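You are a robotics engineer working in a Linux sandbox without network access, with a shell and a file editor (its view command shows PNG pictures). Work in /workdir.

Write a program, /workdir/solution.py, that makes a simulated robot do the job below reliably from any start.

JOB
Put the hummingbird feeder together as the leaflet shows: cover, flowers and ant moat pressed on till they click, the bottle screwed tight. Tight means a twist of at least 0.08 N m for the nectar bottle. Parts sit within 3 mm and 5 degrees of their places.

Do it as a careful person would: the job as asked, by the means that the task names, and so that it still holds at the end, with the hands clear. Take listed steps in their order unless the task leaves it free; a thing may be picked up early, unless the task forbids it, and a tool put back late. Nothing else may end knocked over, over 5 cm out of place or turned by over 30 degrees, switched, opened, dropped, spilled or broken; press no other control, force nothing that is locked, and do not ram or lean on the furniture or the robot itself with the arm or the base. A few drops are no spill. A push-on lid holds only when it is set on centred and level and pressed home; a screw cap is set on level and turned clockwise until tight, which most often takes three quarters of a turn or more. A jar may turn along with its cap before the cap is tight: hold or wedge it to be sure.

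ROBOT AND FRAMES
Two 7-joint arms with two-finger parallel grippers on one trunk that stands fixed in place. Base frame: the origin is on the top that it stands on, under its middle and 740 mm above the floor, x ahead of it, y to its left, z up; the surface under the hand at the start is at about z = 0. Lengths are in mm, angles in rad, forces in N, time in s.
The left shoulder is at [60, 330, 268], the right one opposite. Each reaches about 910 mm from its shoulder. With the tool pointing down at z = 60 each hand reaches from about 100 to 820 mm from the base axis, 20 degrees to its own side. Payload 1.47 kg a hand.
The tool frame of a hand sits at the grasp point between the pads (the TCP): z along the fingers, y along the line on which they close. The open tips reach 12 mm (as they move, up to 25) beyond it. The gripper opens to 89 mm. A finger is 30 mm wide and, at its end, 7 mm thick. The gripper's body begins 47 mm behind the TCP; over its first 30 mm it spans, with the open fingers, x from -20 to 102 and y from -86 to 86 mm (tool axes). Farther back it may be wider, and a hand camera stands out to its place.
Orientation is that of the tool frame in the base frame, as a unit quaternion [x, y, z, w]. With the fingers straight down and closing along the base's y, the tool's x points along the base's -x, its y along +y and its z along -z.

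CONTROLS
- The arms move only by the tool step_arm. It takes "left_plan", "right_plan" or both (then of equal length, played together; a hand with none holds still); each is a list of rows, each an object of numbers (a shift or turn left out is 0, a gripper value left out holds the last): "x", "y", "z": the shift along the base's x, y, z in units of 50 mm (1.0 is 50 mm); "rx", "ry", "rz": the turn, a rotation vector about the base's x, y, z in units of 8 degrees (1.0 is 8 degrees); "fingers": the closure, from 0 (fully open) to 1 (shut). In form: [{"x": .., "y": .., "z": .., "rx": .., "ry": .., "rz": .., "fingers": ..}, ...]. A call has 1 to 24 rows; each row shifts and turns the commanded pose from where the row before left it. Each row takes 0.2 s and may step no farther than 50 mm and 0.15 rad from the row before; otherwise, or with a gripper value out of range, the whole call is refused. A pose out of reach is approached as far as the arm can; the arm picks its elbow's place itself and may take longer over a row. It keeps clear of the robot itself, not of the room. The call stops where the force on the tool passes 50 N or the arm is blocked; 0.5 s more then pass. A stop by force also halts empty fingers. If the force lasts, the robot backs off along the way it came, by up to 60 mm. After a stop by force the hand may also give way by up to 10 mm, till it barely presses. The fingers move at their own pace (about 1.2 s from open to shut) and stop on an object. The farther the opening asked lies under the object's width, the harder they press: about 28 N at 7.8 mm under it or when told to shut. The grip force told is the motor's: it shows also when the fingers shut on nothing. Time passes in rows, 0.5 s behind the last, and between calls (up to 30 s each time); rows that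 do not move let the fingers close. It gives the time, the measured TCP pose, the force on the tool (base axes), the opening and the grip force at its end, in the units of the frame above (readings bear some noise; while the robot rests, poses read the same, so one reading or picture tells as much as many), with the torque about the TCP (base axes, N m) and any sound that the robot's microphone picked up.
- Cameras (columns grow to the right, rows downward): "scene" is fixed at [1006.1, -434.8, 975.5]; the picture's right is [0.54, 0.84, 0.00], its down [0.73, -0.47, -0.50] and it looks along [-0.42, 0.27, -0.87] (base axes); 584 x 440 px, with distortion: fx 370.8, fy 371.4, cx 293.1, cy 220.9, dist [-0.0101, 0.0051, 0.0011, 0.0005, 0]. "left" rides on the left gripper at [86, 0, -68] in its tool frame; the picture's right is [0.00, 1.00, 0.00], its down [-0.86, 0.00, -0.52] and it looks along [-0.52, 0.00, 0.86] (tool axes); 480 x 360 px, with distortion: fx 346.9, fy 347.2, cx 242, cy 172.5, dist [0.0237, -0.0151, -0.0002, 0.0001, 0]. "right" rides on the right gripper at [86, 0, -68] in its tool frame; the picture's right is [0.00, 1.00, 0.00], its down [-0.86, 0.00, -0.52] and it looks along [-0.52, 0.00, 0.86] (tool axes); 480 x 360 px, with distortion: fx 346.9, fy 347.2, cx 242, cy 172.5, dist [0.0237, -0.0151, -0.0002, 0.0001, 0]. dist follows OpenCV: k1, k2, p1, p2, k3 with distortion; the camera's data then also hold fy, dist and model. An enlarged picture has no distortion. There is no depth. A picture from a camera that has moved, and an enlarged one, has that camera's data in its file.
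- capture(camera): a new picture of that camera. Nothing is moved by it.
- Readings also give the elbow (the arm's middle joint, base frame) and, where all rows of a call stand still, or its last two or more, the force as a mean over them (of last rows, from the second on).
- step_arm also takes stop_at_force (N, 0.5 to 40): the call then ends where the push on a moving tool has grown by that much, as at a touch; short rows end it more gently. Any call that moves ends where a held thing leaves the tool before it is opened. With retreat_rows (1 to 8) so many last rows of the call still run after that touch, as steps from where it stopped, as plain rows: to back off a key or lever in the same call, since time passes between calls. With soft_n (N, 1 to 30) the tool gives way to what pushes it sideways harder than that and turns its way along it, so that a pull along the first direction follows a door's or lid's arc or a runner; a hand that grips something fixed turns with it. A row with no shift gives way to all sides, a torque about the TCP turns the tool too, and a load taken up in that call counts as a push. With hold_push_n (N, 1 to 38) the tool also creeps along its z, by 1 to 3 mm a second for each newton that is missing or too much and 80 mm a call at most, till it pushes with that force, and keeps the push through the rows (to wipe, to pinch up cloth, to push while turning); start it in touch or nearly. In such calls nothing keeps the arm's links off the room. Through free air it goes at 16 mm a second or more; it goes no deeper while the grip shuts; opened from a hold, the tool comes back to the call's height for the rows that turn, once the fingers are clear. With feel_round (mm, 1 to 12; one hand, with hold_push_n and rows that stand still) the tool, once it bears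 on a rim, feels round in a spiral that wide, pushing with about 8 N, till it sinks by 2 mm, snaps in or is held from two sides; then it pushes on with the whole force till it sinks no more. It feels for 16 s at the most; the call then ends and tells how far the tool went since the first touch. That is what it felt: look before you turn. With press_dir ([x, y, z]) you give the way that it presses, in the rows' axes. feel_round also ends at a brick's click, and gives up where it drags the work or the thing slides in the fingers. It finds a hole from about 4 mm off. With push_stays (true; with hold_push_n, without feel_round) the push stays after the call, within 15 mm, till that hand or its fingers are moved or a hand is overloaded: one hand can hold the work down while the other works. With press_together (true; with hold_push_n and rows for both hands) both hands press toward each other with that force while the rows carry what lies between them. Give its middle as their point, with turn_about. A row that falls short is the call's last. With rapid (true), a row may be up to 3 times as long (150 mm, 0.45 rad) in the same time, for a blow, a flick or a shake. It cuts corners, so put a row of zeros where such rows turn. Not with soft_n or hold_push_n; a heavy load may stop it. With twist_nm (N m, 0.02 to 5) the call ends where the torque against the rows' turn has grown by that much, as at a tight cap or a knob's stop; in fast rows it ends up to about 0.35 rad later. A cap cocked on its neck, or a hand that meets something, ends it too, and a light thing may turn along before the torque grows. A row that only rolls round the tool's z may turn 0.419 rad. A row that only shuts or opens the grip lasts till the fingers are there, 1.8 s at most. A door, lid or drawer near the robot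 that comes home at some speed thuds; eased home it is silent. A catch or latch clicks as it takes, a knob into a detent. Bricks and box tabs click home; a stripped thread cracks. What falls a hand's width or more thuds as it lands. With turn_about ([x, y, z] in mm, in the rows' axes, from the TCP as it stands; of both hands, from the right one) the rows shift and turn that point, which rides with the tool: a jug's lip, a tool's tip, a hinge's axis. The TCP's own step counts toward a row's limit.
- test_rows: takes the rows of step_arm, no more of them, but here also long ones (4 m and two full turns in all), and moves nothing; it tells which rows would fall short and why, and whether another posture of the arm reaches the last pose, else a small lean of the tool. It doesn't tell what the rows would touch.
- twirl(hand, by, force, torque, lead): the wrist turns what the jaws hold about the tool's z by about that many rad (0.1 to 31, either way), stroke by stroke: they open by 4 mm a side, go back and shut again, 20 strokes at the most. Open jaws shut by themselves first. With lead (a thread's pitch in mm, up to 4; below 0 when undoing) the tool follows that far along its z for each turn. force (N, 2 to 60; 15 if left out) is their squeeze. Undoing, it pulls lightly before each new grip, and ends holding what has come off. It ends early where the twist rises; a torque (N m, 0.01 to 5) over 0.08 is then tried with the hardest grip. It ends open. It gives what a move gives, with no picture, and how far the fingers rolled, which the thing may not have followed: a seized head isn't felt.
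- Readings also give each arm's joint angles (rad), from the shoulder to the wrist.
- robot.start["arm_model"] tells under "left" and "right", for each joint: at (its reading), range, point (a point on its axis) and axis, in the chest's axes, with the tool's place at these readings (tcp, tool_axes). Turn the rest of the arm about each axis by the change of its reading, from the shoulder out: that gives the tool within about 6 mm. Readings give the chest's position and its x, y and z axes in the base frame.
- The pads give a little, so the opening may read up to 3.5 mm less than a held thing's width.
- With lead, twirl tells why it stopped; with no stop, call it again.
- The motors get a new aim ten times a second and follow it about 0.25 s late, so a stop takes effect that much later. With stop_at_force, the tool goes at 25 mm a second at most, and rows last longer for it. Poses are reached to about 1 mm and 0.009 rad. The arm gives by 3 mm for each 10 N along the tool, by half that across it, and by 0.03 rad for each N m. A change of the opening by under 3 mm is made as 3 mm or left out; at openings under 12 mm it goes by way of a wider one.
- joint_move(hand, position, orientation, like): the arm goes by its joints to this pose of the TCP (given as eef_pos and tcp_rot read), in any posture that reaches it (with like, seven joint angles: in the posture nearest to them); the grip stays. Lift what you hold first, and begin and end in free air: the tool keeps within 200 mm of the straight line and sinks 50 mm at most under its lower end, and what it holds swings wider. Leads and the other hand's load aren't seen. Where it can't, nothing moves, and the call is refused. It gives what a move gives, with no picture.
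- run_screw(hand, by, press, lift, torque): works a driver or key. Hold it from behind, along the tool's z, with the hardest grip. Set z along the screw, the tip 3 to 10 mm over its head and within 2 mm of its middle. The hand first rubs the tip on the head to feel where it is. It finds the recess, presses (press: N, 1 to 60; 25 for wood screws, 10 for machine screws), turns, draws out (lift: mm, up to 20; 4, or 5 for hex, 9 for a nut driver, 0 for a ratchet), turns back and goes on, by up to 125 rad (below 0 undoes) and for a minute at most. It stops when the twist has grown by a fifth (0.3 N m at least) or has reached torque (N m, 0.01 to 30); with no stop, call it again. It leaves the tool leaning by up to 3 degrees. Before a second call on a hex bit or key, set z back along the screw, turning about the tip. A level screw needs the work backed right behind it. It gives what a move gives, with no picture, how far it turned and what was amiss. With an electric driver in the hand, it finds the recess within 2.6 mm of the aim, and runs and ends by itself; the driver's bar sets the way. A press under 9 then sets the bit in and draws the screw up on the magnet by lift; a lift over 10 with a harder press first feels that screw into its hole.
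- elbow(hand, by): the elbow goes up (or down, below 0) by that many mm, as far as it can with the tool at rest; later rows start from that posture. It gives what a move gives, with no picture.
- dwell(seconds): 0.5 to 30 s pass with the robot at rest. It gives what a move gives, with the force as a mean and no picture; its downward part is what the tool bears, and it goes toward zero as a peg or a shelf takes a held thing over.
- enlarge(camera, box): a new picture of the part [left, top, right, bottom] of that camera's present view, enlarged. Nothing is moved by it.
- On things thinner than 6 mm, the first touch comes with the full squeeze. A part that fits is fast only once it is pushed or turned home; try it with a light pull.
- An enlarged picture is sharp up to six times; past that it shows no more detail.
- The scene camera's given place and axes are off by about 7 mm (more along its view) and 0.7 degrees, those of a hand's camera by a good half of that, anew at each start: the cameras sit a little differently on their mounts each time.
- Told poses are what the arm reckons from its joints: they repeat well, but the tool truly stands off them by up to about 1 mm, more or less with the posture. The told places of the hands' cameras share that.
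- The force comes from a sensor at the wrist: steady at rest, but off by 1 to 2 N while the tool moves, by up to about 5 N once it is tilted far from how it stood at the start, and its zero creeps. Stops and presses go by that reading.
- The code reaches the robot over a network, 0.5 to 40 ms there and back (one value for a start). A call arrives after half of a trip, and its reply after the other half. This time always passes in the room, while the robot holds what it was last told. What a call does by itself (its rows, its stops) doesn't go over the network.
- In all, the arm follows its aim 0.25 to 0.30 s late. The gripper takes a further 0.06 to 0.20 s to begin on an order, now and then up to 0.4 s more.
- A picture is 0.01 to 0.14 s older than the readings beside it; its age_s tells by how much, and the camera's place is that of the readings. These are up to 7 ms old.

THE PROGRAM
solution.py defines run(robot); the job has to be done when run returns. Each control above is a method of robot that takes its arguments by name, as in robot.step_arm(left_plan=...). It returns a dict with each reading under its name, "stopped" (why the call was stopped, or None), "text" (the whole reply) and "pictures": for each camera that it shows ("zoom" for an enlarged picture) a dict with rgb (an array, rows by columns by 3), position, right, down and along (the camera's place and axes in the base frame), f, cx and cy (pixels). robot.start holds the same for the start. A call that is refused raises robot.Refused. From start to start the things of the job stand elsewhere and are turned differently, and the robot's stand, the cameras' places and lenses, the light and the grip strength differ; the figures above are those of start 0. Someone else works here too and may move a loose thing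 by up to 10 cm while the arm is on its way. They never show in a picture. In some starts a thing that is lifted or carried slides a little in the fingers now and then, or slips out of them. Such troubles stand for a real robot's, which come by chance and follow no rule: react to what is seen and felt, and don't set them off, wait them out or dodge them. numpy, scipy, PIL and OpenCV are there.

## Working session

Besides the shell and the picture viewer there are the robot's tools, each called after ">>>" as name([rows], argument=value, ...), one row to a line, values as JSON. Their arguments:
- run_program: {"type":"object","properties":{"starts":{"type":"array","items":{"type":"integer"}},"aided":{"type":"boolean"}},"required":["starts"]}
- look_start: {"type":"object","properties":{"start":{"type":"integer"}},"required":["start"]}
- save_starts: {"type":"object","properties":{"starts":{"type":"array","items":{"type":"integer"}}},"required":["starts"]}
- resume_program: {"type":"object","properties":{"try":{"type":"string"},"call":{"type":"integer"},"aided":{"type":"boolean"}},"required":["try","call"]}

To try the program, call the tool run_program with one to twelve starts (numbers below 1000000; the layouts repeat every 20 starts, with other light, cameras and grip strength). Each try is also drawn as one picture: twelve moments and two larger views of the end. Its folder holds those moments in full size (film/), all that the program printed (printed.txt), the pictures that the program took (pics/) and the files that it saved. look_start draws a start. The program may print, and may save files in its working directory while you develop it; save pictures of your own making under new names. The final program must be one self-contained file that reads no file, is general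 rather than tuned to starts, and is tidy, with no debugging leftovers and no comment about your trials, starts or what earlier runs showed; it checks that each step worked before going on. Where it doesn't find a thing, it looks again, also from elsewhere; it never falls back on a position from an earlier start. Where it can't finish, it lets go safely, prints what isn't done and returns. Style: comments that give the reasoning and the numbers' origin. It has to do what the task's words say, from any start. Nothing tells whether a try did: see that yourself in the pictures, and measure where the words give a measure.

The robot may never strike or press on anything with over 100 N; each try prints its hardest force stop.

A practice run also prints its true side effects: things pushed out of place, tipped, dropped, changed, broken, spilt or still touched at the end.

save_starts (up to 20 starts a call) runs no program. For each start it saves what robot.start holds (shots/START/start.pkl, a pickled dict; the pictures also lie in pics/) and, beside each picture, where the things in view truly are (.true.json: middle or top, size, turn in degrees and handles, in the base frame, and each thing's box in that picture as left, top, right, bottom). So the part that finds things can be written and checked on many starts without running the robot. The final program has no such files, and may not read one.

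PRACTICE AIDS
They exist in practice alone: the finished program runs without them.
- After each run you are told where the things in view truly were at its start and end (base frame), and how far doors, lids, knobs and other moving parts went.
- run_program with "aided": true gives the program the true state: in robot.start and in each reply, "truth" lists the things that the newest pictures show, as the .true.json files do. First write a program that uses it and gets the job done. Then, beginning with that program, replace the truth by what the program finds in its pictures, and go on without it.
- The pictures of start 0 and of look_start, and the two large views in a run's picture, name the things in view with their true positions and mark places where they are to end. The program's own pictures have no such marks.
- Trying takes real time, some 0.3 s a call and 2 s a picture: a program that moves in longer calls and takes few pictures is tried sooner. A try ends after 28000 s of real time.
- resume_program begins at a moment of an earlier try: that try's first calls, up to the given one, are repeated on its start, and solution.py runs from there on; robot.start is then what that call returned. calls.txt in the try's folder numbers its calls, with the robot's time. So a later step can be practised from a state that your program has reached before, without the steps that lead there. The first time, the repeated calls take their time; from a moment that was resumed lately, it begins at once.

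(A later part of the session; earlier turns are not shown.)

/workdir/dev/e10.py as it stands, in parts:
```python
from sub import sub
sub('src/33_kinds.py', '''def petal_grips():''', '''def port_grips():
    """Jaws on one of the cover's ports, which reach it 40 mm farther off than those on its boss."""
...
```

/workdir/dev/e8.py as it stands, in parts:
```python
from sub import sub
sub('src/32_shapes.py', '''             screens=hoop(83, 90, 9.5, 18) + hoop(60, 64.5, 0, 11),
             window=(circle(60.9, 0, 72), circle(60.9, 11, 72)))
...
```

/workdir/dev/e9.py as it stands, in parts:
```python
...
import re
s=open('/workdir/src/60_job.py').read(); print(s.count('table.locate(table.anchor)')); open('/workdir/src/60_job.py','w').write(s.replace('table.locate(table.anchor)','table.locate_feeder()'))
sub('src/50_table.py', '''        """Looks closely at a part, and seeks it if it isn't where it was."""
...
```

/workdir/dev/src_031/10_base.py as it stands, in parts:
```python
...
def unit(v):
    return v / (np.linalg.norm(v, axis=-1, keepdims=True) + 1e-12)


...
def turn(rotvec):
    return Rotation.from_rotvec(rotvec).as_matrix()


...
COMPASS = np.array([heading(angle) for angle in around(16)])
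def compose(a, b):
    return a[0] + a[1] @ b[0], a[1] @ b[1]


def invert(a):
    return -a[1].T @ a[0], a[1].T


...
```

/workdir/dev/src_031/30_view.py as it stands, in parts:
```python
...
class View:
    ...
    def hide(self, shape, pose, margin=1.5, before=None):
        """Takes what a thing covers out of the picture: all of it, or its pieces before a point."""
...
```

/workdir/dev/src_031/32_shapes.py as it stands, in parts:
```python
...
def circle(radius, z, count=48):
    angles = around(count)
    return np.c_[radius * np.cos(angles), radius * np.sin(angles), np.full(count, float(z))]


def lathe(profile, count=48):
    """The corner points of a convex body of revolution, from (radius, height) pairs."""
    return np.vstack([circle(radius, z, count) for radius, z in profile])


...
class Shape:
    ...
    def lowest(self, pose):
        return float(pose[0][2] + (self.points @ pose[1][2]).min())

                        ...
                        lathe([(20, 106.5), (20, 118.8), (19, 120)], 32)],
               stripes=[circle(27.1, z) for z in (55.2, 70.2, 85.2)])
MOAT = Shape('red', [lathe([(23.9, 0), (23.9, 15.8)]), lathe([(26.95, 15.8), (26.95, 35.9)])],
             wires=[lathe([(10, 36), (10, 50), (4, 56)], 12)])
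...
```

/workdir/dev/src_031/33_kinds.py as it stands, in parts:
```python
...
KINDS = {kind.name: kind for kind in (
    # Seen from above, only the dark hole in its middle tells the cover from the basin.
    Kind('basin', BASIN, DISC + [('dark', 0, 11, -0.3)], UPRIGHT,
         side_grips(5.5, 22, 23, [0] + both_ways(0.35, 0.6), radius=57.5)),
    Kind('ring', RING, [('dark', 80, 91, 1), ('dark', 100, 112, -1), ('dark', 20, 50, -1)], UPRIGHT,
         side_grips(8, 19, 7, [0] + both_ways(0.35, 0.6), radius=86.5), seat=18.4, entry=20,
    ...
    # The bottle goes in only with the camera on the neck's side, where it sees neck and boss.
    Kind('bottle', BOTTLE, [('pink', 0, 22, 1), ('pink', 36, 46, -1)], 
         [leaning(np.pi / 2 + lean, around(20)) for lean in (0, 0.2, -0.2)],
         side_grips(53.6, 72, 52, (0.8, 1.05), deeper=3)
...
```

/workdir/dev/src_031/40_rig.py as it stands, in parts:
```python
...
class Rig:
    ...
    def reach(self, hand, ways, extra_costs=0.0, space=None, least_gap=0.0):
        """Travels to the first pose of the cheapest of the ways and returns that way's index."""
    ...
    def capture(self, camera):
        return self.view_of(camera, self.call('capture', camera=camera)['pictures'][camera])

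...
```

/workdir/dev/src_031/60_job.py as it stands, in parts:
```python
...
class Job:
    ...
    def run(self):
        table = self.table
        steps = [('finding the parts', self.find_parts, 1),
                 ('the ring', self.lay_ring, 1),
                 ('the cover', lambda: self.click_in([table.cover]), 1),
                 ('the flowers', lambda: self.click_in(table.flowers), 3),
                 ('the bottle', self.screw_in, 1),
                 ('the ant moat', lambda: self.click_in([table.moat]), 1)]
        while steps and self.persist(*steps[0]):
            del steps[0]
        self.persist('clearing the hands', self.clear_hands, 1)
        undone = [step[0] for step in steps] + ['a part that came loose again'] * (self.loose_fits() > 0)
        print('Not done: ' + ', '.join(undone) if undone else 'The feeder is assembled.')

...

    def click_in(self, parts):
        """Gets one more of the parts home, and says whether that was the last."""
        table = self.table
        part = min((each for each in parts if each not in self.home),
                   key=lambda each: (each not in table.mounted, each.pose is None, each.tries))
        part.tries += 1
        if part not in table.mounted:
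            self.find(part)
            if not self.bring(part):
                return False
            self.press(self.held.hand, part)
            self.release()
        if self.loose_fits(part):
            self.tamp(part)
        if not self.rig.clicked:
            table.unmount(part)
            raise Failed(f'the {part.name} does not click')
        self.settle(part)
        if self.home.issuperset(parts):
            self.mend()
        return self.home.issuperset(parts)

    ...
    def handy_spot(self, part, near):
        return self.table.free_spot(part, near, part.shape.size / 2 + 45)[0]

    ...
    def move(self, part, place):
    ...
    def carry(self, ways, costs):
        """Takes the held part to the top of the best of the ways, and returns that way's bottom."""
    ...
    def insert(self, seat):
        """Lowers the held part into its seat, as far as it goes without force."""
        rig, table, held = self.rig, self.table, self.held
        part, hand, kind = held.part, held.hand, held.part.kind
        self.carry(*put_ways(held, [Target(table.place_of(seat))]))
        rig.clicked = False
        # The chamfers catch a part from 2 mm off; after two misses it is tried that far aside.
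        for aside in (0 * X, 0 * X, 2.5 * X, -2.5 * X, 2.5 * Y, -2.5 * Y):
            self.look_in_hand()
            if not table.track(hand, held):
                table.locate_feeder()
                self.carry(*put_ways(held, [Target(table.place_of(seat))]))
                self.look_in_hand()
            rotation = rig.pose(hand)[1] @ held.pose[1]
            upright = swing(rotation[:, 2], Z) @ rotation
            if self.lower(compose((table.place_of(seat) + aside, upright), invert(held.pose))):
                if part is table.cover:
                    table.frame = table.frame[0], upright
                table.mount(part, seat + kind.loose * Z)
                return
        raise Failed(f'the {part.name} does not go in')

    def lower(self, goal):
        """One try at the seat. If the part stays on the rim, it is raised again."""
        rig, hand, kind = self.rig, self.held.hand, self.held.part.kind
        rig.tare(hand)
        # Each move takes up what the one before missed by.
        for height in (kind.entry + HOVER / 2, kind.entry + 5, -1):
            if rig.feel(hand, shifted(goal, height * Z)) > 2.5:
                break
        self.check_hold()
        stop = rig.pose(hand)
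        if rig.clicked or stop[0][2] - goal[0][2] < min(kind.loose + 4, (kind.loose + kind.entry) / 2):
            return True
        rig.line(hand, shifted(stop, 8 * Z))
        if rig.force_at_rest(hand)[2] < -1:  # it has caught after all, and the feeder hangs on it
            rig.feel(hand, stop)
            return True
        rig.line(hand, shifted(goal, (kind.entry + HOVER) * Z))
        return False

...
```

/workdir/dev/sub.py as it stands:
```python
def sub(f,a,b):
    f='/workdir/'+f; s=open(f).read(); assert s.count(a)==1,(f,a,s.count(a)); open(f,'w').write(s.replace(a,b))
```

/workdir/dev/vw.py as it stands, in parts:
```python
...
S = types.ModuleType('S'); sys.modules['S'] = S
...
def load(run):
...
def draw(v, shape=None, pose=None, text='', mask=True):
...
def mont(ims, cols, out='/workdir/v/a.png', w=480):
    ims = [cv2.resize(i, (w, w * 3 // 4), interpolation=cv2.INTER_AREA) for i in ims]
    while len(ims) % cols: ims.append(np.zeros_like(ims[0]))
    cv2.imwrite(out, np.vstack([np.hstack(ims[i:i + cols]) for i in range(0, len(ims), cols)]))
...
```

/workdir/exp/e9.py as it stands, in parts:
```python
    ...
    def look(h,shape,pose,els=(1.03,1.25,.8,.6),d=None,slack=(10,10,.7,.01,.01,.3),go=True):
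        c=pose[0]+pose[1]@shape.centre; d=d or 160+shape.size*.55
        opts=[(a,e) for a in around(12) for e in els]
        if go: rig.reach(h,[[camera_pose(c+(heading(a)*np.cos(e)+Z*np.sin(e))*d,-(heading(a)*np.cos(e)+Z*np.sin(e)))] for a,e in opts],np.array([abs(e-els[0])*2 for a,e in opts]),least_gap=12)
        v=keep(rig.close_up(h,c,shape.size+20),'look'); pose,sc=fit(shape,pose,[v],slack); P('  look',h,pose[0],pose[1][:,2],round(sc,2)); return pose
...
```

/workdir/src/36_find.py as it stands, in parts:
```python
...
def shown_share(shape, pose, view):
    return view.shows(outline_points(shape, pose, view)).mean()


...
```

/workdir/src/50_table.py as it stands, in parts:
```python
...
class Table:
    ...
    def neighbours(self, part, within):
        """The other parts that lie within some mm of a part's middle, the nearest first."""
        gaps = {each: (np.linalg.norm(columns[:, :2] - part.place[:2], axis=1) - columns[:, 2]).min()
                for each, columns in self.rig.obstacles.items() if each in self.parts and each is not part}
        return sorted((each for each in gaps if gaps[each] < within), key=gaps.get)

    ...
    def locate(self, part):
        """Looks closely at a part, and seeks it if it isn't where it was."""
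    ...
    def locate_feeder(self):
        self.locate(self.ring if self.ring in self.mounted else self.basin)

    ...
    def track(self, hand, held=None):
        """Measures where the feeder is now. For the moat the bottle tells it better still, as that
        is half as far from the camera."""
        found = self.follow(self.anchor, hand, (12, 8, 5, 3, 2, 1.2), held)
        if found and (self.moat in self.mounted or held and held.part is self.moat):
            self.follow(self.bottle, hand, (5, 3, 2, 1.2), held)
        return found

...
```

```bash
cd /workdir && export PYTHONPATH=dev:$PYTHONPATH; python3 - <<'EOF'
from sub import sub
sub('src/60_job.py','''                 ('the flowers', lambda: self.click_in(table.flowers), 3),
''','''                 ('the flowers', self.add_flowers, 3),
''')
sub('src/60_job.py','''    def click_in(self, parts):
''','''    def add_flowers(self):
        """A bottle that lies on the drying board rolls far at the least jolt, so it is laid on the
        table before the flowers are taken from round it. Flat on the table, it keeps its middle
        22 mm or more from the board."""
        table, bottle = self.table, self.table.bottle
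        if bottle.tries < 3 and bottle.pose is not None and table.board in table.neighbours(bottle, 15):
            bottle.tries += 1
            table.locate(bottle)
            self.move(bottle, self.handy_spot(bottle, bottle.place))
        return self.click_in(table.flowers)

    def click_in(self, parts):
''')
sub('src/60_job.py','''            if not table.track(hand, held):
                table.locate_feeder()
                self.carry(''','''            if not table.track(hand, held):
                if not self.peek():
                    table.locate_feeder()
                self.carry(''')
sub('src/60_job.py','''    def lower(self, goal):
''','''    def peek(self):
        """Tracks the feeder from a pose nearby in which the held part hides less of it. That keeps
        the part low, whereas it has to wait high up if the other hand must come and look."""
        rig, held, anchor = self.rig, self.held, self.table.anchor
        view = rig.capture(held.hand)
        view.hide(held.part.shape, compose(view.tool, held.pose))
        at, rotation = view.tool
        poses = [(at + 70 * way + up * Z, turn(nod * rotation[:, 1]) @ rotation)
                 for way in (0 * X, *COMPASS[::2]) for up in (15, 60) for nod in (0, 0.4, -0.4)]
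        # Load and fingers keep their place in the picture, so it is as if the feeder moved.
        shown = [shown_share(anchor.shape, compose(view.tool, compose(invert(pose), anchor.pose)), view)
                 for pose in poses]
        with suppress(NoWay):
            rig.reach(held.hand, [[pose] for pose in poses], -10 * np.array(shown), least_gap=10)
        return self.table.track(held.hand, held)

    def lower(self, goal):
''')
sub('src/33_kinds.py',"[('pink', 0, 22, 1), ('pink', 36, 46, -1)], \n","[('pink', 0, 22, 1), ('pink', 36, 46, -1)],\n")
sub('src/32_shapes.py','''               stripes=[circle(27.1, z) for z in (55.2, 70.2, 85.2)])
''','''               stripes=[circle(27.1, z) for z in (55.2, 70.2, 85.2)],
               wires=[lathe([(27, 90), (27, 101)])])  # so that columns fill its corners
''')
EOF
python3 - <<'EOF'
from vw import *
ims=[]
for run in ('027_start20','027_start30','027_start33','027_start39','030_start42','030_start44','030_start45','030_start49','030_start56','031_start51','031_start40','031_start53'):
    V,F=load(run)
    for f in F:
        if f['name'].startswith('follow') and float(f['text'].split()[-1])<=.55:
            h=[g for g in F if g['id']==f['id']-1 and g['name'].startswith('hand')]
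            if not h: continue
            name=h[0]['name'][5:]; sh=S.KINDS[name].shape; an=S.KINDS[f['name'][7:]].shape
            v=view(V[f['id']]); held=S.compose(S.invert(v.tool),h[0]['pose']); v.hide(sh,h[0]['pose'])
            if abs(v.focal[0]-347)>25: continue
            at,R=v.tool; opts=[(w,up,nod) for w in (0*S.X,*S.COMPASS[::2]) for up in (15,60) for nod in (0,.4,-.4)]
            poses=[(at+70*w+up*S.Z,S.turn(nod*R[:,1])@R) for w,up,nod in opts]
            P=[S.compose(v.tool,S.compose(S.invert(p),f['pose'])) for p in poses]
            shown=np.array([S.shown_share(an,p,v) for p in P]); k=shown.argmax()
            low=sh.lowest(S.compose(poses[k],held))
            print(run,name,'now %.2f best %.2f'%(S.shown_share(an,f['pose'],v),shown[k]),'5th %.2f'%np.sort(shown)[-5],(opts[k][0]@R).round(1),opts[k][1:],'lowest %.0f'%low, 'elev %.0f'%np.degrees(np.arcsin(S.unit(S.compose(poses[k],S.compose(S.invert(v.tool),(v.at,v.axes)))[0]-f['pose'][0])[2])))
            ims.append(draw(v,an,P[k],text=run[:3]+'_'+run[9:]))
mont(ims[:12],4,w=330)
EOF
```

```text
027_start20 cover now 0.03 best 0.46 5th 0.29 [ 0.8 -0.  -0.7] (15, 0) lowest 78 elev 28
027_start30 bottle now 0.04 best 0.65 5th 0.37 [ 0.3  0.7 -0.6] (15, 0.4) lowest 95 elev 40
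027_start33 bottle now 0.10 best 0.55 5th 0.42 [ 0.2 -0.9 -0.3] (15, 0.4) lowest 99 elev 43
027_start39 cover now 0.05 best 0.32 5th 0.27 [ 0.4  0.9 -0.1] (60, 0.4) lowest 102 elev 58
027_start39 bottle now 0.11 best 0.53 5th 0.48 [ 0.5 -0.4 -0.8] (15, 0) lowest 99 elev 30
030_start42 cover now 0.06 best 0.38 5th 0.22 [ 0.3 -0.9 -0.2] (60, 0.4) lowest 102 elev 57
030_start42 bottle now 0.05 best 0.57 5th 0.36 [ 0.4 -0.7 -0.6] (15, 0.4) lowest 99 elev 40
030_start42 bottle now 0.03 best 0.62 5th 0.35 [ 0.3 -0.7 -0.6] (15, 0.4) lowest 98 elev 40
030_start44 bottle now 0.10 best 0.53 5th 0.47 [ 0.2 -0.9 -0.3] (15, 0.4) lowest 97 elev 42
030_start45 cover now 0.04 best 0.40 5th 0.21 [ 0.9  0.  -0.4] (15, -0.4) lowest 57 elev 25
030_start49 bottle now 0.03 best 0.50 5th 0.36 [ 0.2 -0.9 -0.3] (15, 0.4) lowest 98 elev 43
030_start56 cover now 0.26 best 0.64 5th 0.54 [-0.5  0.  -0.8] (60, -0.4) lowest 101 elev 81
031_start51 cover now 0.03 best 0.32 5th 0.17 [ 0.6  0.7 -0.3] (15, 0.4) lowest 54 elev 50
031_start53 bottle now 0.11 best 0.58 5th 0.43 [ 0.5 -0.4 -0.8] (15, 0) lowest 99 elev 30
```

View /workdir/v/a.png

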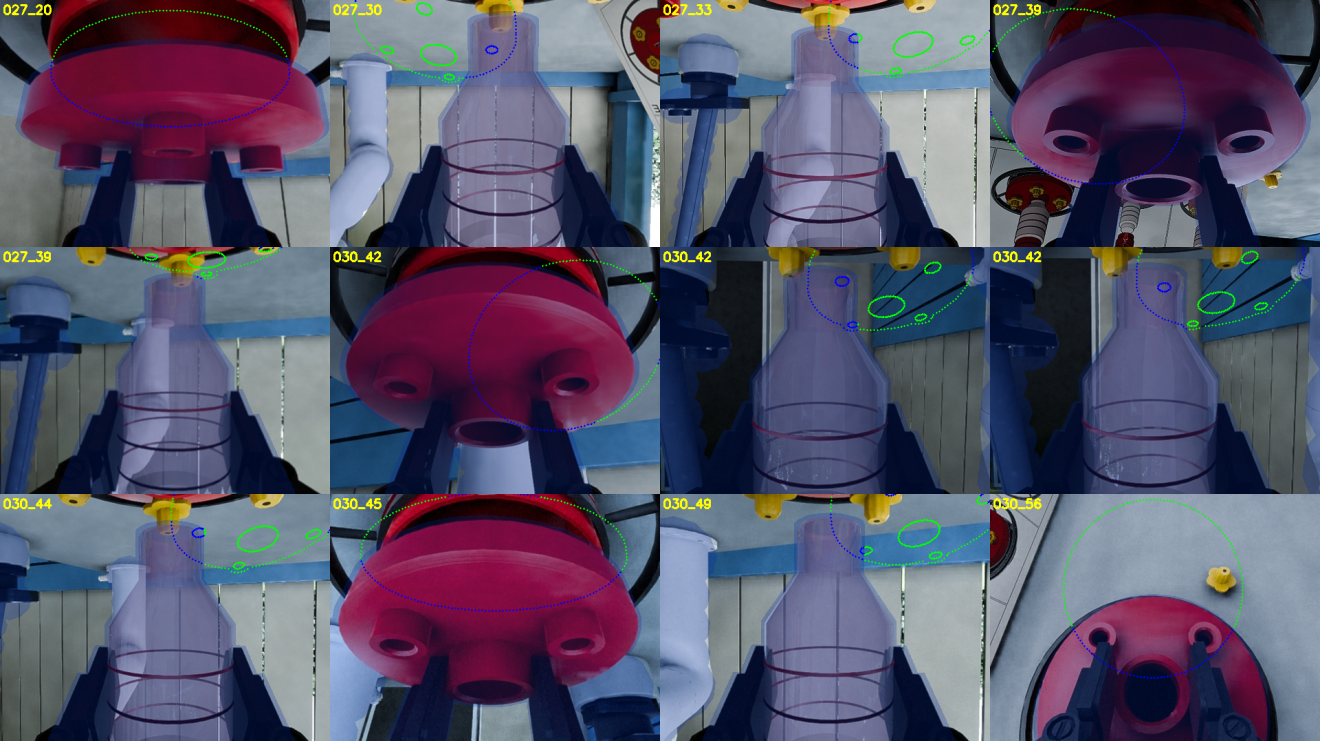

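```bash
cd /workdir && ls && wc -l src/*.py && cat build.sh && cat dev/fall.sh
```

```text
__pycache__
build.sh
dev
exp
mont.py
pics
runs
shots
solution.py
src
start0
tv.py
v
    99 src/10_base.py
   321 src/20_arm.py
   137 src/30_view.py
   119 src/32_shapes.py
   134 src/33_kinds.py
   133 src/34_fit.py
   286 src/36_find.py
   279 src/40_rig.py
   354 src/50_table.py
   655 src/60_job.py
  2517 total
#!/bin/bash
# build.sh [extra.py ...]: solution.py = src/*.py + extras
cd /workdir && cat src/*.py "$@" > solution.py && python3 -m py_compile solution.py
#!/bin/bash
# fall.sh seed: the fake on all layouts
cd /workdir/dev; python3 -c "import data"; (timeout 570 python3 fake.py 0,1,2,3,4,5,6,7,8,9 $1 > /tmp/a.txt 2>&1 &) ; sleep 2; timeout 560 python3 fake.py 10,11,12,13,14,15,16,17,18,19 $1 > /tmp/b.txt 2>&1; while pgrep -f "fake.py 0,1" >/dev/null; do sleep 1; done; cat /tmp/a.txt /tmp/b.txt | sed 's/"The feeder is assembled."/OK/; s/calls=[0-9]* pics=[0-9]* //' | cut -c1-330
```

```bash
cd /workdir && cat src/10_base.py src/20_arm.py
```

```text
"""Assembles the hummingbird feeder in the leaflet's order: ring, cover, flowers, bottle, moat.

Lengths are mm and angles rad. A pose is a pair (position, 3x3 rotation) in the base frame.
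"""
from contextlib import suppress
from dataclasses import dataclass, replace
from functools import cached_property
from itertools import product

import cv2
import numpy as np
from scipy.spatial.transform import Rotation

X, Y, Z = np.eye(3)
HANDS = ('left', 'right')
DOWN = np.diag([-1.0, 1.0, -1.0])  # fingers down, closing along y, camera on the robot's side
OPEN = 89.0
TALL = 75.0  # no part stands this high on the table


class Failed(Exception):
    """A step did not work; it may be tried again."""


class NoWay(Failed):
    """No clear posture or path was found."""


class Missing(Failed):
    """A part was sought in vain."""


def vec(*values):
    return np.array(values, float)


def unit(v):
    return v / (np.linalg.norm(v, axis=-1, keepdims=True) + 1e-12)


def length(v):
    return float(np.linalg.norm(v))


def turn(rotvec):
    return Rotation.from_rotvec(rotvec).as_matrix()


def turn_between(start, end):
    return Rotation.from_matrix(end @ start.T).as_rotvec()


def heading(angle):
    return vec(np.cos(angle), np.sin(angle), 0)


def azimuth(v):
    return float(np.arctan2(v[1], v[0]))


def angle_between(a, b):
    return float(np.arccos(np.clip(unit(a) @ unit(b), -1, 1)))


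def swing(a, b):
    """The smallest rotation that takes direction a to direction b."""
    axis = np.cross(a, b)
    if length(axis) < 1e-9:
        axis = np.cross(a, X if abs(a[0]) < 0.9 else Y)
    return turn(unit(axis) * angle_between(a, b))


def around(count, start=0.0):
    return start + np.arange(count) * 2 * np.pi / count


COMPASS = np.array([heading(angle) for angle in around(16)])


def compose(a, b):
    return a[0] + a[1] @ b[0], a[1] @ b[1]


def invert(a):
    return -a[1].T @ a[0], a[1].T


def shifted(pose, by):
    return pose[0] + by, pose[1]


def best_of(fits):
    return max(fits, key=lambda each: each[1])


def tip_reach(width):
    """How far the finger tips stand beyond the TCP: they swing on 55 mm links, from 12 mm
    when open to 25 mm when nearly shut."""
    return np.sqrt(55.0 ** 2 - (width / 2 - 9.0) ** 2) - 30.0


# ---------------------------------------------------------------- arm model and path planning

# The chain of robot.start["arm_model"] with all joints turned back to zero: joints 1, 3, 5, 7
# turn about their link's z, the others about y. The left arm counts the z joints backward.
SHOULDER = {'left': vec(60, 330, 268), 'right': vec(60, -330, 268)}
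SENSE = {'left': vec(-1, 1, -1, 1, -1, 1, -1), 'right': np.ones(7)}
LINKS = np.array([[0, 0, 0], [0, 0, 0], [0, 0, 293], [52.5, 0, 0], [-77.5, 0, 342.5], [0, 0, 0],
                  [-76, 0, 97]])
FLANGE_TO_TCP = 149.8
# The joints' ranges less 0.1 rad. Joint 4 also stays bent: the arm does not stretch fully.
JOINT_LOW = vec(-2.95, -1.92, -2.95, 0.73, -2.95, -1.56, -2.95)
JOINT_HIGH = vec(2.95, 1.96, 2.95, 3.06, 2.95, 3.0, 2.95)
ELBOW_SWINGS = (0, 0.5, -0.5, 1.0, -1.0, 1.5, -1.5)

# Balls that fill the left arm's outline as the scene camera shows it: link, x, y, z, radius.
# The right arm is its mirror image.
ARM_BALLS = np.array([
    (0, 0, 0, -240, 62), (0, 0, 0, -170, 50), (0, 0, 0, -115, 50), (0, 0, 0, -60, 50),
    (0, 0, 10, 0, 55), (1, 0, -80, 0, 56), (1, 0, -76, 65, 53), (1, 0, -55, 125, 50),
    (1, 0, 0, 150, 48), (2, 0, 0, -90, 48), (2, 25, 0, -45, 48), (2, 52, -10, 0, 54),
    (3, 0, 76, 0, 54), (3, -35, 70, 45, 51), (3, -70, 55, 95, 47), (3, -77, 0, 115, 46),
    (3, -77, 0, 170, 43), (4, 0, 0, -120, 43), (4, 0, 45, -70, 40), (4, 0, 58, 0, 47),
    (5, 0, -20, 0, 47), (5, -76, 0, -5, 49), (5, -76, 0, 45, 47), (5, -76, 0, 90, 45)], float)
ARM_LINK = ARM_BALLS[:, 0].astype(int)
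# The robot's camera mast on the base origin: foot, bracket, backward-leaning tube and head.
MAST_BALLS = np.array(
    [(0, 0, 20, 50), (0, 0, 60, 44), (30, 0, 100, 34), (-30, 0, 100, 36), (-80, 0, 100, 36),
     (-130, 0, 800, 85)] + [(-10 - 0.254 * h, 0, 110 + h, 26) for h in range(0, 640, 35)], float)
# The robot itself keeps the fingers 85 mm from the axes of the arms' feet.
FOOT_GUARDS = np.array([(*at[:2], z, 78.5) for at in SHOULDER.values() for z in (5, 35, 65, 95)])
NO_BALLS = np.zeros((0, 4))


def hand_balls(width):
    """Balls (x, y, z, radius) that fill the gripper and its camera, in the tool frame."""
    tip, half = tip_reach(width), width / 2
    balls = [(45, 0, -105, 16), (66, 0, -90, 14), (86, 0, -73, 23)]
    for side in (-1, 1):
        balls += [(0, 14 * side, -122, 40), (0, 18 * side, -84, 38),
                  (0, side * (38 + half * 0.6), tip - 70, 20), (0, side * (half + 20), tip - 46, 17)]
        for x in (-11.5, 0, 11.5):
            balls += [(x, side * (half + 3.5), tip - up, 3.7) for up in (3.7, 12, 22)]
        balls += [(0, side * (half + 7), tip - up, 8) for up in (16, 28)]
    return np.array(balls, float)


def chain(hand, joints):
    """Origins and rotations of the seven links for a batch of joint vectors."""
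    joints = np.atleast_2d(joints) * SENSE[hand]
    at = np.tile(SHOULDER[hand], (len(joints), 1))
    rot = np.tile(np.eye(3), (len(joints), 1, 1))
    origins, rotations = [], []
    for i in range(7):
        at = at + rot @ LINKS[i]
        c, s = np.cos(joints[:, i, None]), np.sin(joints[:, i, None])
        x, y, z = rot[..., 0], rot[..., 1], rot[..., 2]
        rot = np.stack([c * x - s * z, y, s * x + c * z] if i % 2 else
                       [c * x + s * y, c * y - s * x, z], -1)
        origins.append(at)
        rotations.append(rot)
    return np.stack(origins, 1), np.stack(rotations, 1)


def tool_of(origins, rotations):
    return origins[:, 6] + rotations[:, 6, :, 2] * FLANGE_TO_TCP, rotations[:, 6] * vec(-1, -1, 1)


def tool_at(hand, joints):
    position, rotation = tool_of(*chain(hand, joints))
    return position[0], rotation[0]


def arm_centres(hand, origins, rotations):
    offsets = ARM_BALLS[:, 1:4] * vec(1, np.sign(SHOULDER[hand][1]), 1)
    return origins[:, ARM_LINK] + np.einsum('nmij,mj->nmi', rotations[:, ARM_LINK], offsets)


def placed(balls, positions, rotations):
    return positions[:, None] + np.einsum('nij,mj->nmi', rotations, balls[:, :3])


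def robot_balls(hand, joints, width):
    links = chain(hand, joints)
    gripper = hand_balls(width)
    return np.vstack([np.c_[arm_centres(hand, *links)[0], ARM_BALLS[:, 4]],
                      np.c_[placed(gripper, *tool_of(*links))[0], gripper[:, 3]]])


def first_postures(hand, positions, rotations, swings, flips):
    """Closed-form postures that ignore the wrist's 76 mm offset; Newton steps finish them."""
    wrist = positions - rotations[:, :, 2] * (FLANGE_TO_TCP + 97) - SHOULDER[hand]
    far = np.clip(np.linalg.norm(wrist, axis=1), 170, 620)
    bend = 0.4 + np.arccos((far ** 2 - 297.7 ** 2 - 351.2 ** 2) / (2 * 297.7 * 351.2))
    out = 52.5 - 77.5 * np.cos(bend) + 342.5 * np.sin(bend)
    vx, vy = out * np.cos(swings), out * np.sin(swings)
    vz = 293 + 77.5 * np.sin(bend) + 342.5 * np.cos(bend)
    lean = np.arccos(np.clip(wrist[:, 2] / np.hypot(vx, vz), -0.95, 0.95)) - np.arctan2(vx, vz)
    joints = np.zeros((len(wrist), 7))
    joints[:, 0] = (np.arctan2(wrist[:, 1], wrist[:, 0])
                    - np.arctan2(vy, np.cos(lean) * vx + np.sin(lean) * vz))
    joints[:, 1], joints[:, 2], joints[:, 3] = lean, swings, bend
    rest = chain(hand, joints * SENSE[hand])[1][:, 3].transpose(0, 2, 1) @ (rotations * vec(-1, -1, 1))
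    joints[:, 4] = np.arctan2(flips * rest[:, 1, 2], flips * rest[:, 0, 2])
    joints[:, 5] = flips * np.arccos(np.clip(rest[:, 2, 2], -1, 1))
    joints[:, 6] = np.arctan2(flips * rest[:, 2, 1], -flips * rest[:, 2, 0])
    return joints * SENSE[hand]


def solve_joints(hand, positions, rotations, joints):
    """Damped Newton steps with joint 3, the elbow's swing, held. Also says which rows arrived."""
    joints, moving = joints.copy(), [0, 1, 3, 4, 5, 6]
    arrived, todo = np.zeros(len(joints), bool), np.arange(len(joints))
    for _ in range(25):
        origins, links = chain(hand, joints[todo])
        at, rot = tool_of(origins, links)
        error = np.c_[(positions[todo] - at) / 300, 0.5 * np.cross(rot, rotations[todo], axis=1).sum(2)]
        done = (np.abs(error).max(1) < 2e-4) & ((rot * rotations[todo]).sum((1, 2)) > 2.9)
        arrived[todo[done]] = True
        axes = np.stack([links[:, i, :, 2 - i % 2] * SENSE[hand][i] for i in moving], 1)
        slope = np.concatenate([np.cross(axes, at[:, None] - origins[:, moving]) / 300, axes], 2)
        step = np.linalg.solve(slope @ slope.transpose(0, 2, 1) + 1e-3 * np.eye(6),
                               slope @ error[..., None])[..., 0]
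        step *= np.minimum(1, 0.4 / (np.abs(step).max(1, keepdims=True) + 1e-9))
        todo, step = todo[~done], step[~done]
        if not len(todo):
            break
        joints[np.ix_(todo, moving)] += step
    joints = (joints + np.pi) % (2 * np.pi) - np.pi
    return joints, arrived & (joints > JOINT_LOW).all(1) & (joints < JOINT_HIGH).all(1)


def bulges(hand, start, end):
    """Whether the tool strays far on a straight leg in joint space. From 200 mm aside or 50 mm down
    the robot takes a way of its own instead, which does not mind the room."""
    places = tool_of(*chain(hand, np.linspace(start, end, 25)))[0]
    aside = np.linalg.norm(places[:, None] - np.linspace(places[0], places[-1], 25), axis=-1).min(1)
    return aside.max() > 130 or places[:, 2].min() < places[[0, -1], 2].min() - 30


def ball_gaps(centres, radii, others):
    """Least gap of each row of balls to a fixed set of balls."""
    squares = ((centres ** 2).sum(-1)[..., None] - 2 * centres @ others[:, :3].T
               + (others[:, :3] ** 2).sum(-1))
    return ((np.sqrt(np.maximum(squares, 0)) - others[:, 3]).min(-1) - radii).min(-1)


class Space:
    """What one arm must keep clear of, with its present opening and load.

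    Things on the table are upright columns (x, y, radius, top). Walls are not measured: the arm
    stays inside a fence drawn round the places that are known to be free. Gaps come in three
    rows: to the table with what lies low on it, to what stands tall, and to the robot itself."""

    def __init__(self, hand, width, columns, fixed, free_discs, load, barred):
        self.hand, self.columns, self.fixed, self.barred = hand, columns, fixed, barred
        self.gripper = np.vstack([hand_balls(width), load])
        self.fence = (free_discs[:, :2] @ COMPASS[:, :2].T + free_discs[:, 2:]).max(0)

    def room_gaps(self, centres, radii):
        """The first two rows of gaps, for each single ball."""
        floor = np.minimum(centres[..., 2], (self.fence - centres @ COMPASS.T).min(-1)) - radii
        gaps = np.stack([floor, np.full(floor.shape, 99.0)])
        for tall, row in enumerate(gaps):
            columns = self.columns[(self.columns[:, 3] > TALL) == tall].astype('f4')
            low = centres[..., 2] - radii < columns[:, 3].max(initial=-99) + 40
            if len(columns) and low.any():
                at = centres[low].astype('f4')
                beside = np.hypot(at[:, :1] - columns[:, 0], at[:, 1:2] - columns[:, 1]) - columns[:, 2]
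                above = at[:, 2:] - columns[:, 3]
                near = np.where((beside > 0) & (above > 0), np.hypot(beside, above),
                                np.maximum(beside, above)).min(1)
                row[low] = np.minimum(row[low], near - np.broadcast_to(radii, low.shape)[low])
        return gaps

    def overlaps(self, positions, rotations):
        """How deep the tool and its load stand in things, summed over their balls."""
        gaps = self.room_gaps(placed(self.gripper, positions, rotations), self.gripper[:, 3])
        return np.maximum(-gaps.min(0), 0).sum(-1)

    def tool_gaps(self, positions, rotations):
        centres, radii = placed(self.gripper, positions, rotations), self.gripper[:, 3]
        to_robot = ball_gaps(centres, radii, np.vstack([self.fixed, FOOT_GUARDS])) - 8
        return np.vstack([self.room_gaps(centres, radii).min(-1), to_robot])

    def way_gaps(self, positions, rotations, least):
        """The tool's smallest gap on each way: at its stops, then between them, till it is under least."""
        count, stops = positions.shape[:2]
        gaps = np.full(count, np.inf)
        for share, stop in product((0, 0.5, 0.25, 0.75), range(stops)):
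            open_ = gaps >= least
            if open_.any() and (stop or not share):
                at = (1 - share) * positions[open_, stop] + share * positions[open_, stop - 1]
                gaps[open_] = np.minimum(gaps[open_], self.tool_gaps(at, rotations[open_, stop]).min(0))
        return gaps

    def arm_gaps(self, joints):
        """The links' gaps, less 8 mm for the rough model."""
        links = chain(self.hand, joints)
        centres, radii = arm_centres(self.hand, *links), ARM_BALLS[:, 4]
        to_room = self.room_gaps(centres[:, ARM_LINK > 1], radii[ARM_LINK > 1]).min(-1)
        for posture in self.barred:  # each bars 0.25 rad round it
            to_room[1] = np.minimum(to_room[1], 200 * np.abs(joints - posture)[:, :6].max(1) - 42)
        to_robot = ball_gaps(centres[:, ARM_LINK > 0], radii[ARM_LINK > 0], self.fixed)
        outer = np.concatenate([centres[:, ARM_LINK > 3], placed(self.gripper, *tool_of(*links))], 1)
        sizes = np.r_[radii[ARM_LINK > 3], self.gripper[:, 3]]
        for pick, own in ((slice(None), ARM_LINK < 2), (slice(-len(self.gripper), None), ARM_LINK == 3)):
            apart = np.linalg.norm(outer[:, pick, None] - centres[:, None, own], axis=-1) - radii[own]
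            to_robot = np.minimum(to_robot, (apart.min(-1) - sizes[pick]).min(-1))
        return np.vstack([to_room, to_robot]) - 8

    def gaps(self, joints):
        return np.minimum(self.arm_gaps(joints), self.tool_gaps(*tool_of(*chain(self.hand, joints))))

    def postures(self, ways, now=None, least_gap=0.0):
        """For ways (equally long lists of poses, gone through in straight lines) the cost and the
        first joint vector of the best posture of each; the cost is infinite where none is clear.
        The cost favours room to spare, a raised elbow, joints off their ends and little travel."""
        positions = np.array([[pose[0] for pose in way] for way in ways])
        rotations = np.array([[pose[1] for pose in way] for way in ways])
        count, stops = positions.shape[:2]
        costs, best = np.full(count, np.inf), np.zeros((count, 7))
        room = self.way_gaps(positions, rotations, least_gap)
        wrists = positions - rotations[..., 2] * (FLANGE_TO_TCP + 97) - SHOULDER[self.hand]
        usable = (room >= least_gap) & (np.linalg.norm(wrists, axis=-1).max(1) < 720)
        way, swings, flips = (grid.ravel() for grid in np.meshgrid(np.flatnonzero(usable), ELBOW_SWINGS,
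                                                                  (1.0, -1.0), indexing='ij'))
        if not len(way):
            return costs, best
        first = joints = first_postures(self.hand, positions[way, 0], rotations[way, 0], swings, flips)
        cost = 0.5 * swings ** 2 + 0.6 * (flips < 0) + 0.12 * np.clip(8 - room[way], 0, None)
        for stop in range(stops):
            reached, good = solve_joints(self.hand, positions[way, stop], rotations[way, stop], joints)
            if stop:
                good &= np.abs(reached - joints).max(1) < 1.0
            way, cost, joints = way[good], cost[good], reached[good]
            first = first[good] if stop else joints
            if not len(way):
                return costs, best
            gaps = self.arm_gaps(joints).min(0)
            spare = np.minimum(joints - JOINT_LOW, JOINT_HIGH - joints).min(1)
            strain = 0.05 * np.clip(25 - gaps, 0, None) + 4 * np.clip(0.25 - spare, 0, None)
            cost = cost + np.where(gaps > 0, strain / stops, np.inf)
        if now is not None:
            travel = np.abs(first - now)
            cost = cost + 0.2 * travel.max(1) + 0.05 * travel.sum(1)
        for i in np.argsort(-cost):
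            costs[way[i]], best[way[i]] = cost[i], first[i]
        return costs, best

    def path(self, start, goal, trail, spare, search):
        """Joint vectors whose straight joint-space legs are clear by spare mm, or None. It tries
        the direct way, ways over the top and back along the trail; with search set, any way."""
        at_ends = self.gaps(np.array([start, goal])).T[..., None]
        # The robot's own way strays some mm from such a leg, and what is tall is easily upset.
        spares = spare * vec(1, 2.2, 1)[:, None]

        def free_share(a, b):
            steps = np.linspace(a, b, int(np.abs(b - a) @ vec(30, 30, 20, 20, 12, 12, 6)) + 3)
            # Right beside an end that itself has less to spare, less will do.
            wanted = np.minimum(spares, np.minimum(*(
                gaps - 3 + 1.7 * spares * np.abs(steps - end).max(1)
                for gaps, end in zip(at_ends, (start, goal)))))
            for i in range(0, len(steps), 20):
                clear = (self.gaps(steps[i:i + 20]) >= wanted[:, i:i + 20]).all(0)
                if not clear.all():
                    return max(i + clear.argmin() - 1, 0) / (len(steps) - 1)
            return 1.0

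        def raised(joints, by):
            at, rotation = tool_at(self.hand, joints)
            higher, good = solve_joints(self.hand, (at + by * Z)[None], rotation[None], joints[None])
            return list(higher[good])

        def shortened(nodes):
            legs, i = [], 0
            while i < len(nodes) - 1:
                i = next((j for j in range(len(nodes) - 1, i, -1)
                          if free_share(nodes[i], nodes[j]) == 1), None)
                if i is None:
                    return None
                legs.append(nodes[i])
            return legs

        if search:
            nodes = grown_path(start, goal, free_share)
            return nodes and shortened(nodes)
        for by, back in ((40, []), (110, []), (220, []), (110, trail[::-1])):
            legs = shortened([start] + raised(start, by) + back + raised((start + goal) / 2, by)
                             + raised(goal, by) + [goal])
            if legs:
                return legs
        return None


def grown_path(start, goal, free_share):
    """Grows a tree from each end, one toward random postures and the other after it, till they
    meet. free_share(a, b) tells how much of the way from a to b is clear."""
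    random = np.random.default_rng(0)
    low = np.maximum(np.minimum(start, goal) - 0.9, JOINT_LOW)
    high = np.minimum(np.maximum(start, goal) + 0.9, JOINT_HIGH)
    trees = [[start]], [[goal]]  # each node is kept as the whole branch that leads to it

    def grow(tree, aim, most):
        branch = min(tree, key=lambda each: length(each[-1] - aim))
        step = (aim - branch[-1]) * min(1, most / (length(aim - branch[-1]) + 1e-9))
        share = free_share(branch[-1], branch[-1] + step)
        if share == 1 or share * length(step) > 0.05:
            tree.append(branch + [branch[-1] + share * step])
        return tree[-1][-1]

    for round_ in range(300):
        leader, follower = trees[round_ % 2], trees[1 - round_ % 2]
        aim = random.uniform(low, high)
        if round_ % 6 > 1:  # mostly plain postures, with the elbow up and the fingers down
            aim[[2, 4, 5]] = 0, 0, np.clip(np.pi - aim[1] - aim[3], JOINT_LOW[5], JOINT_HIGH[5])
        reached = grow(leader, aim, 0.8)
        if length(grow(follower, reached, np.inf) - reached) < 1e-6:
            return trees[0][-1] + trees[1][-1][-2::-1]
    return None
```

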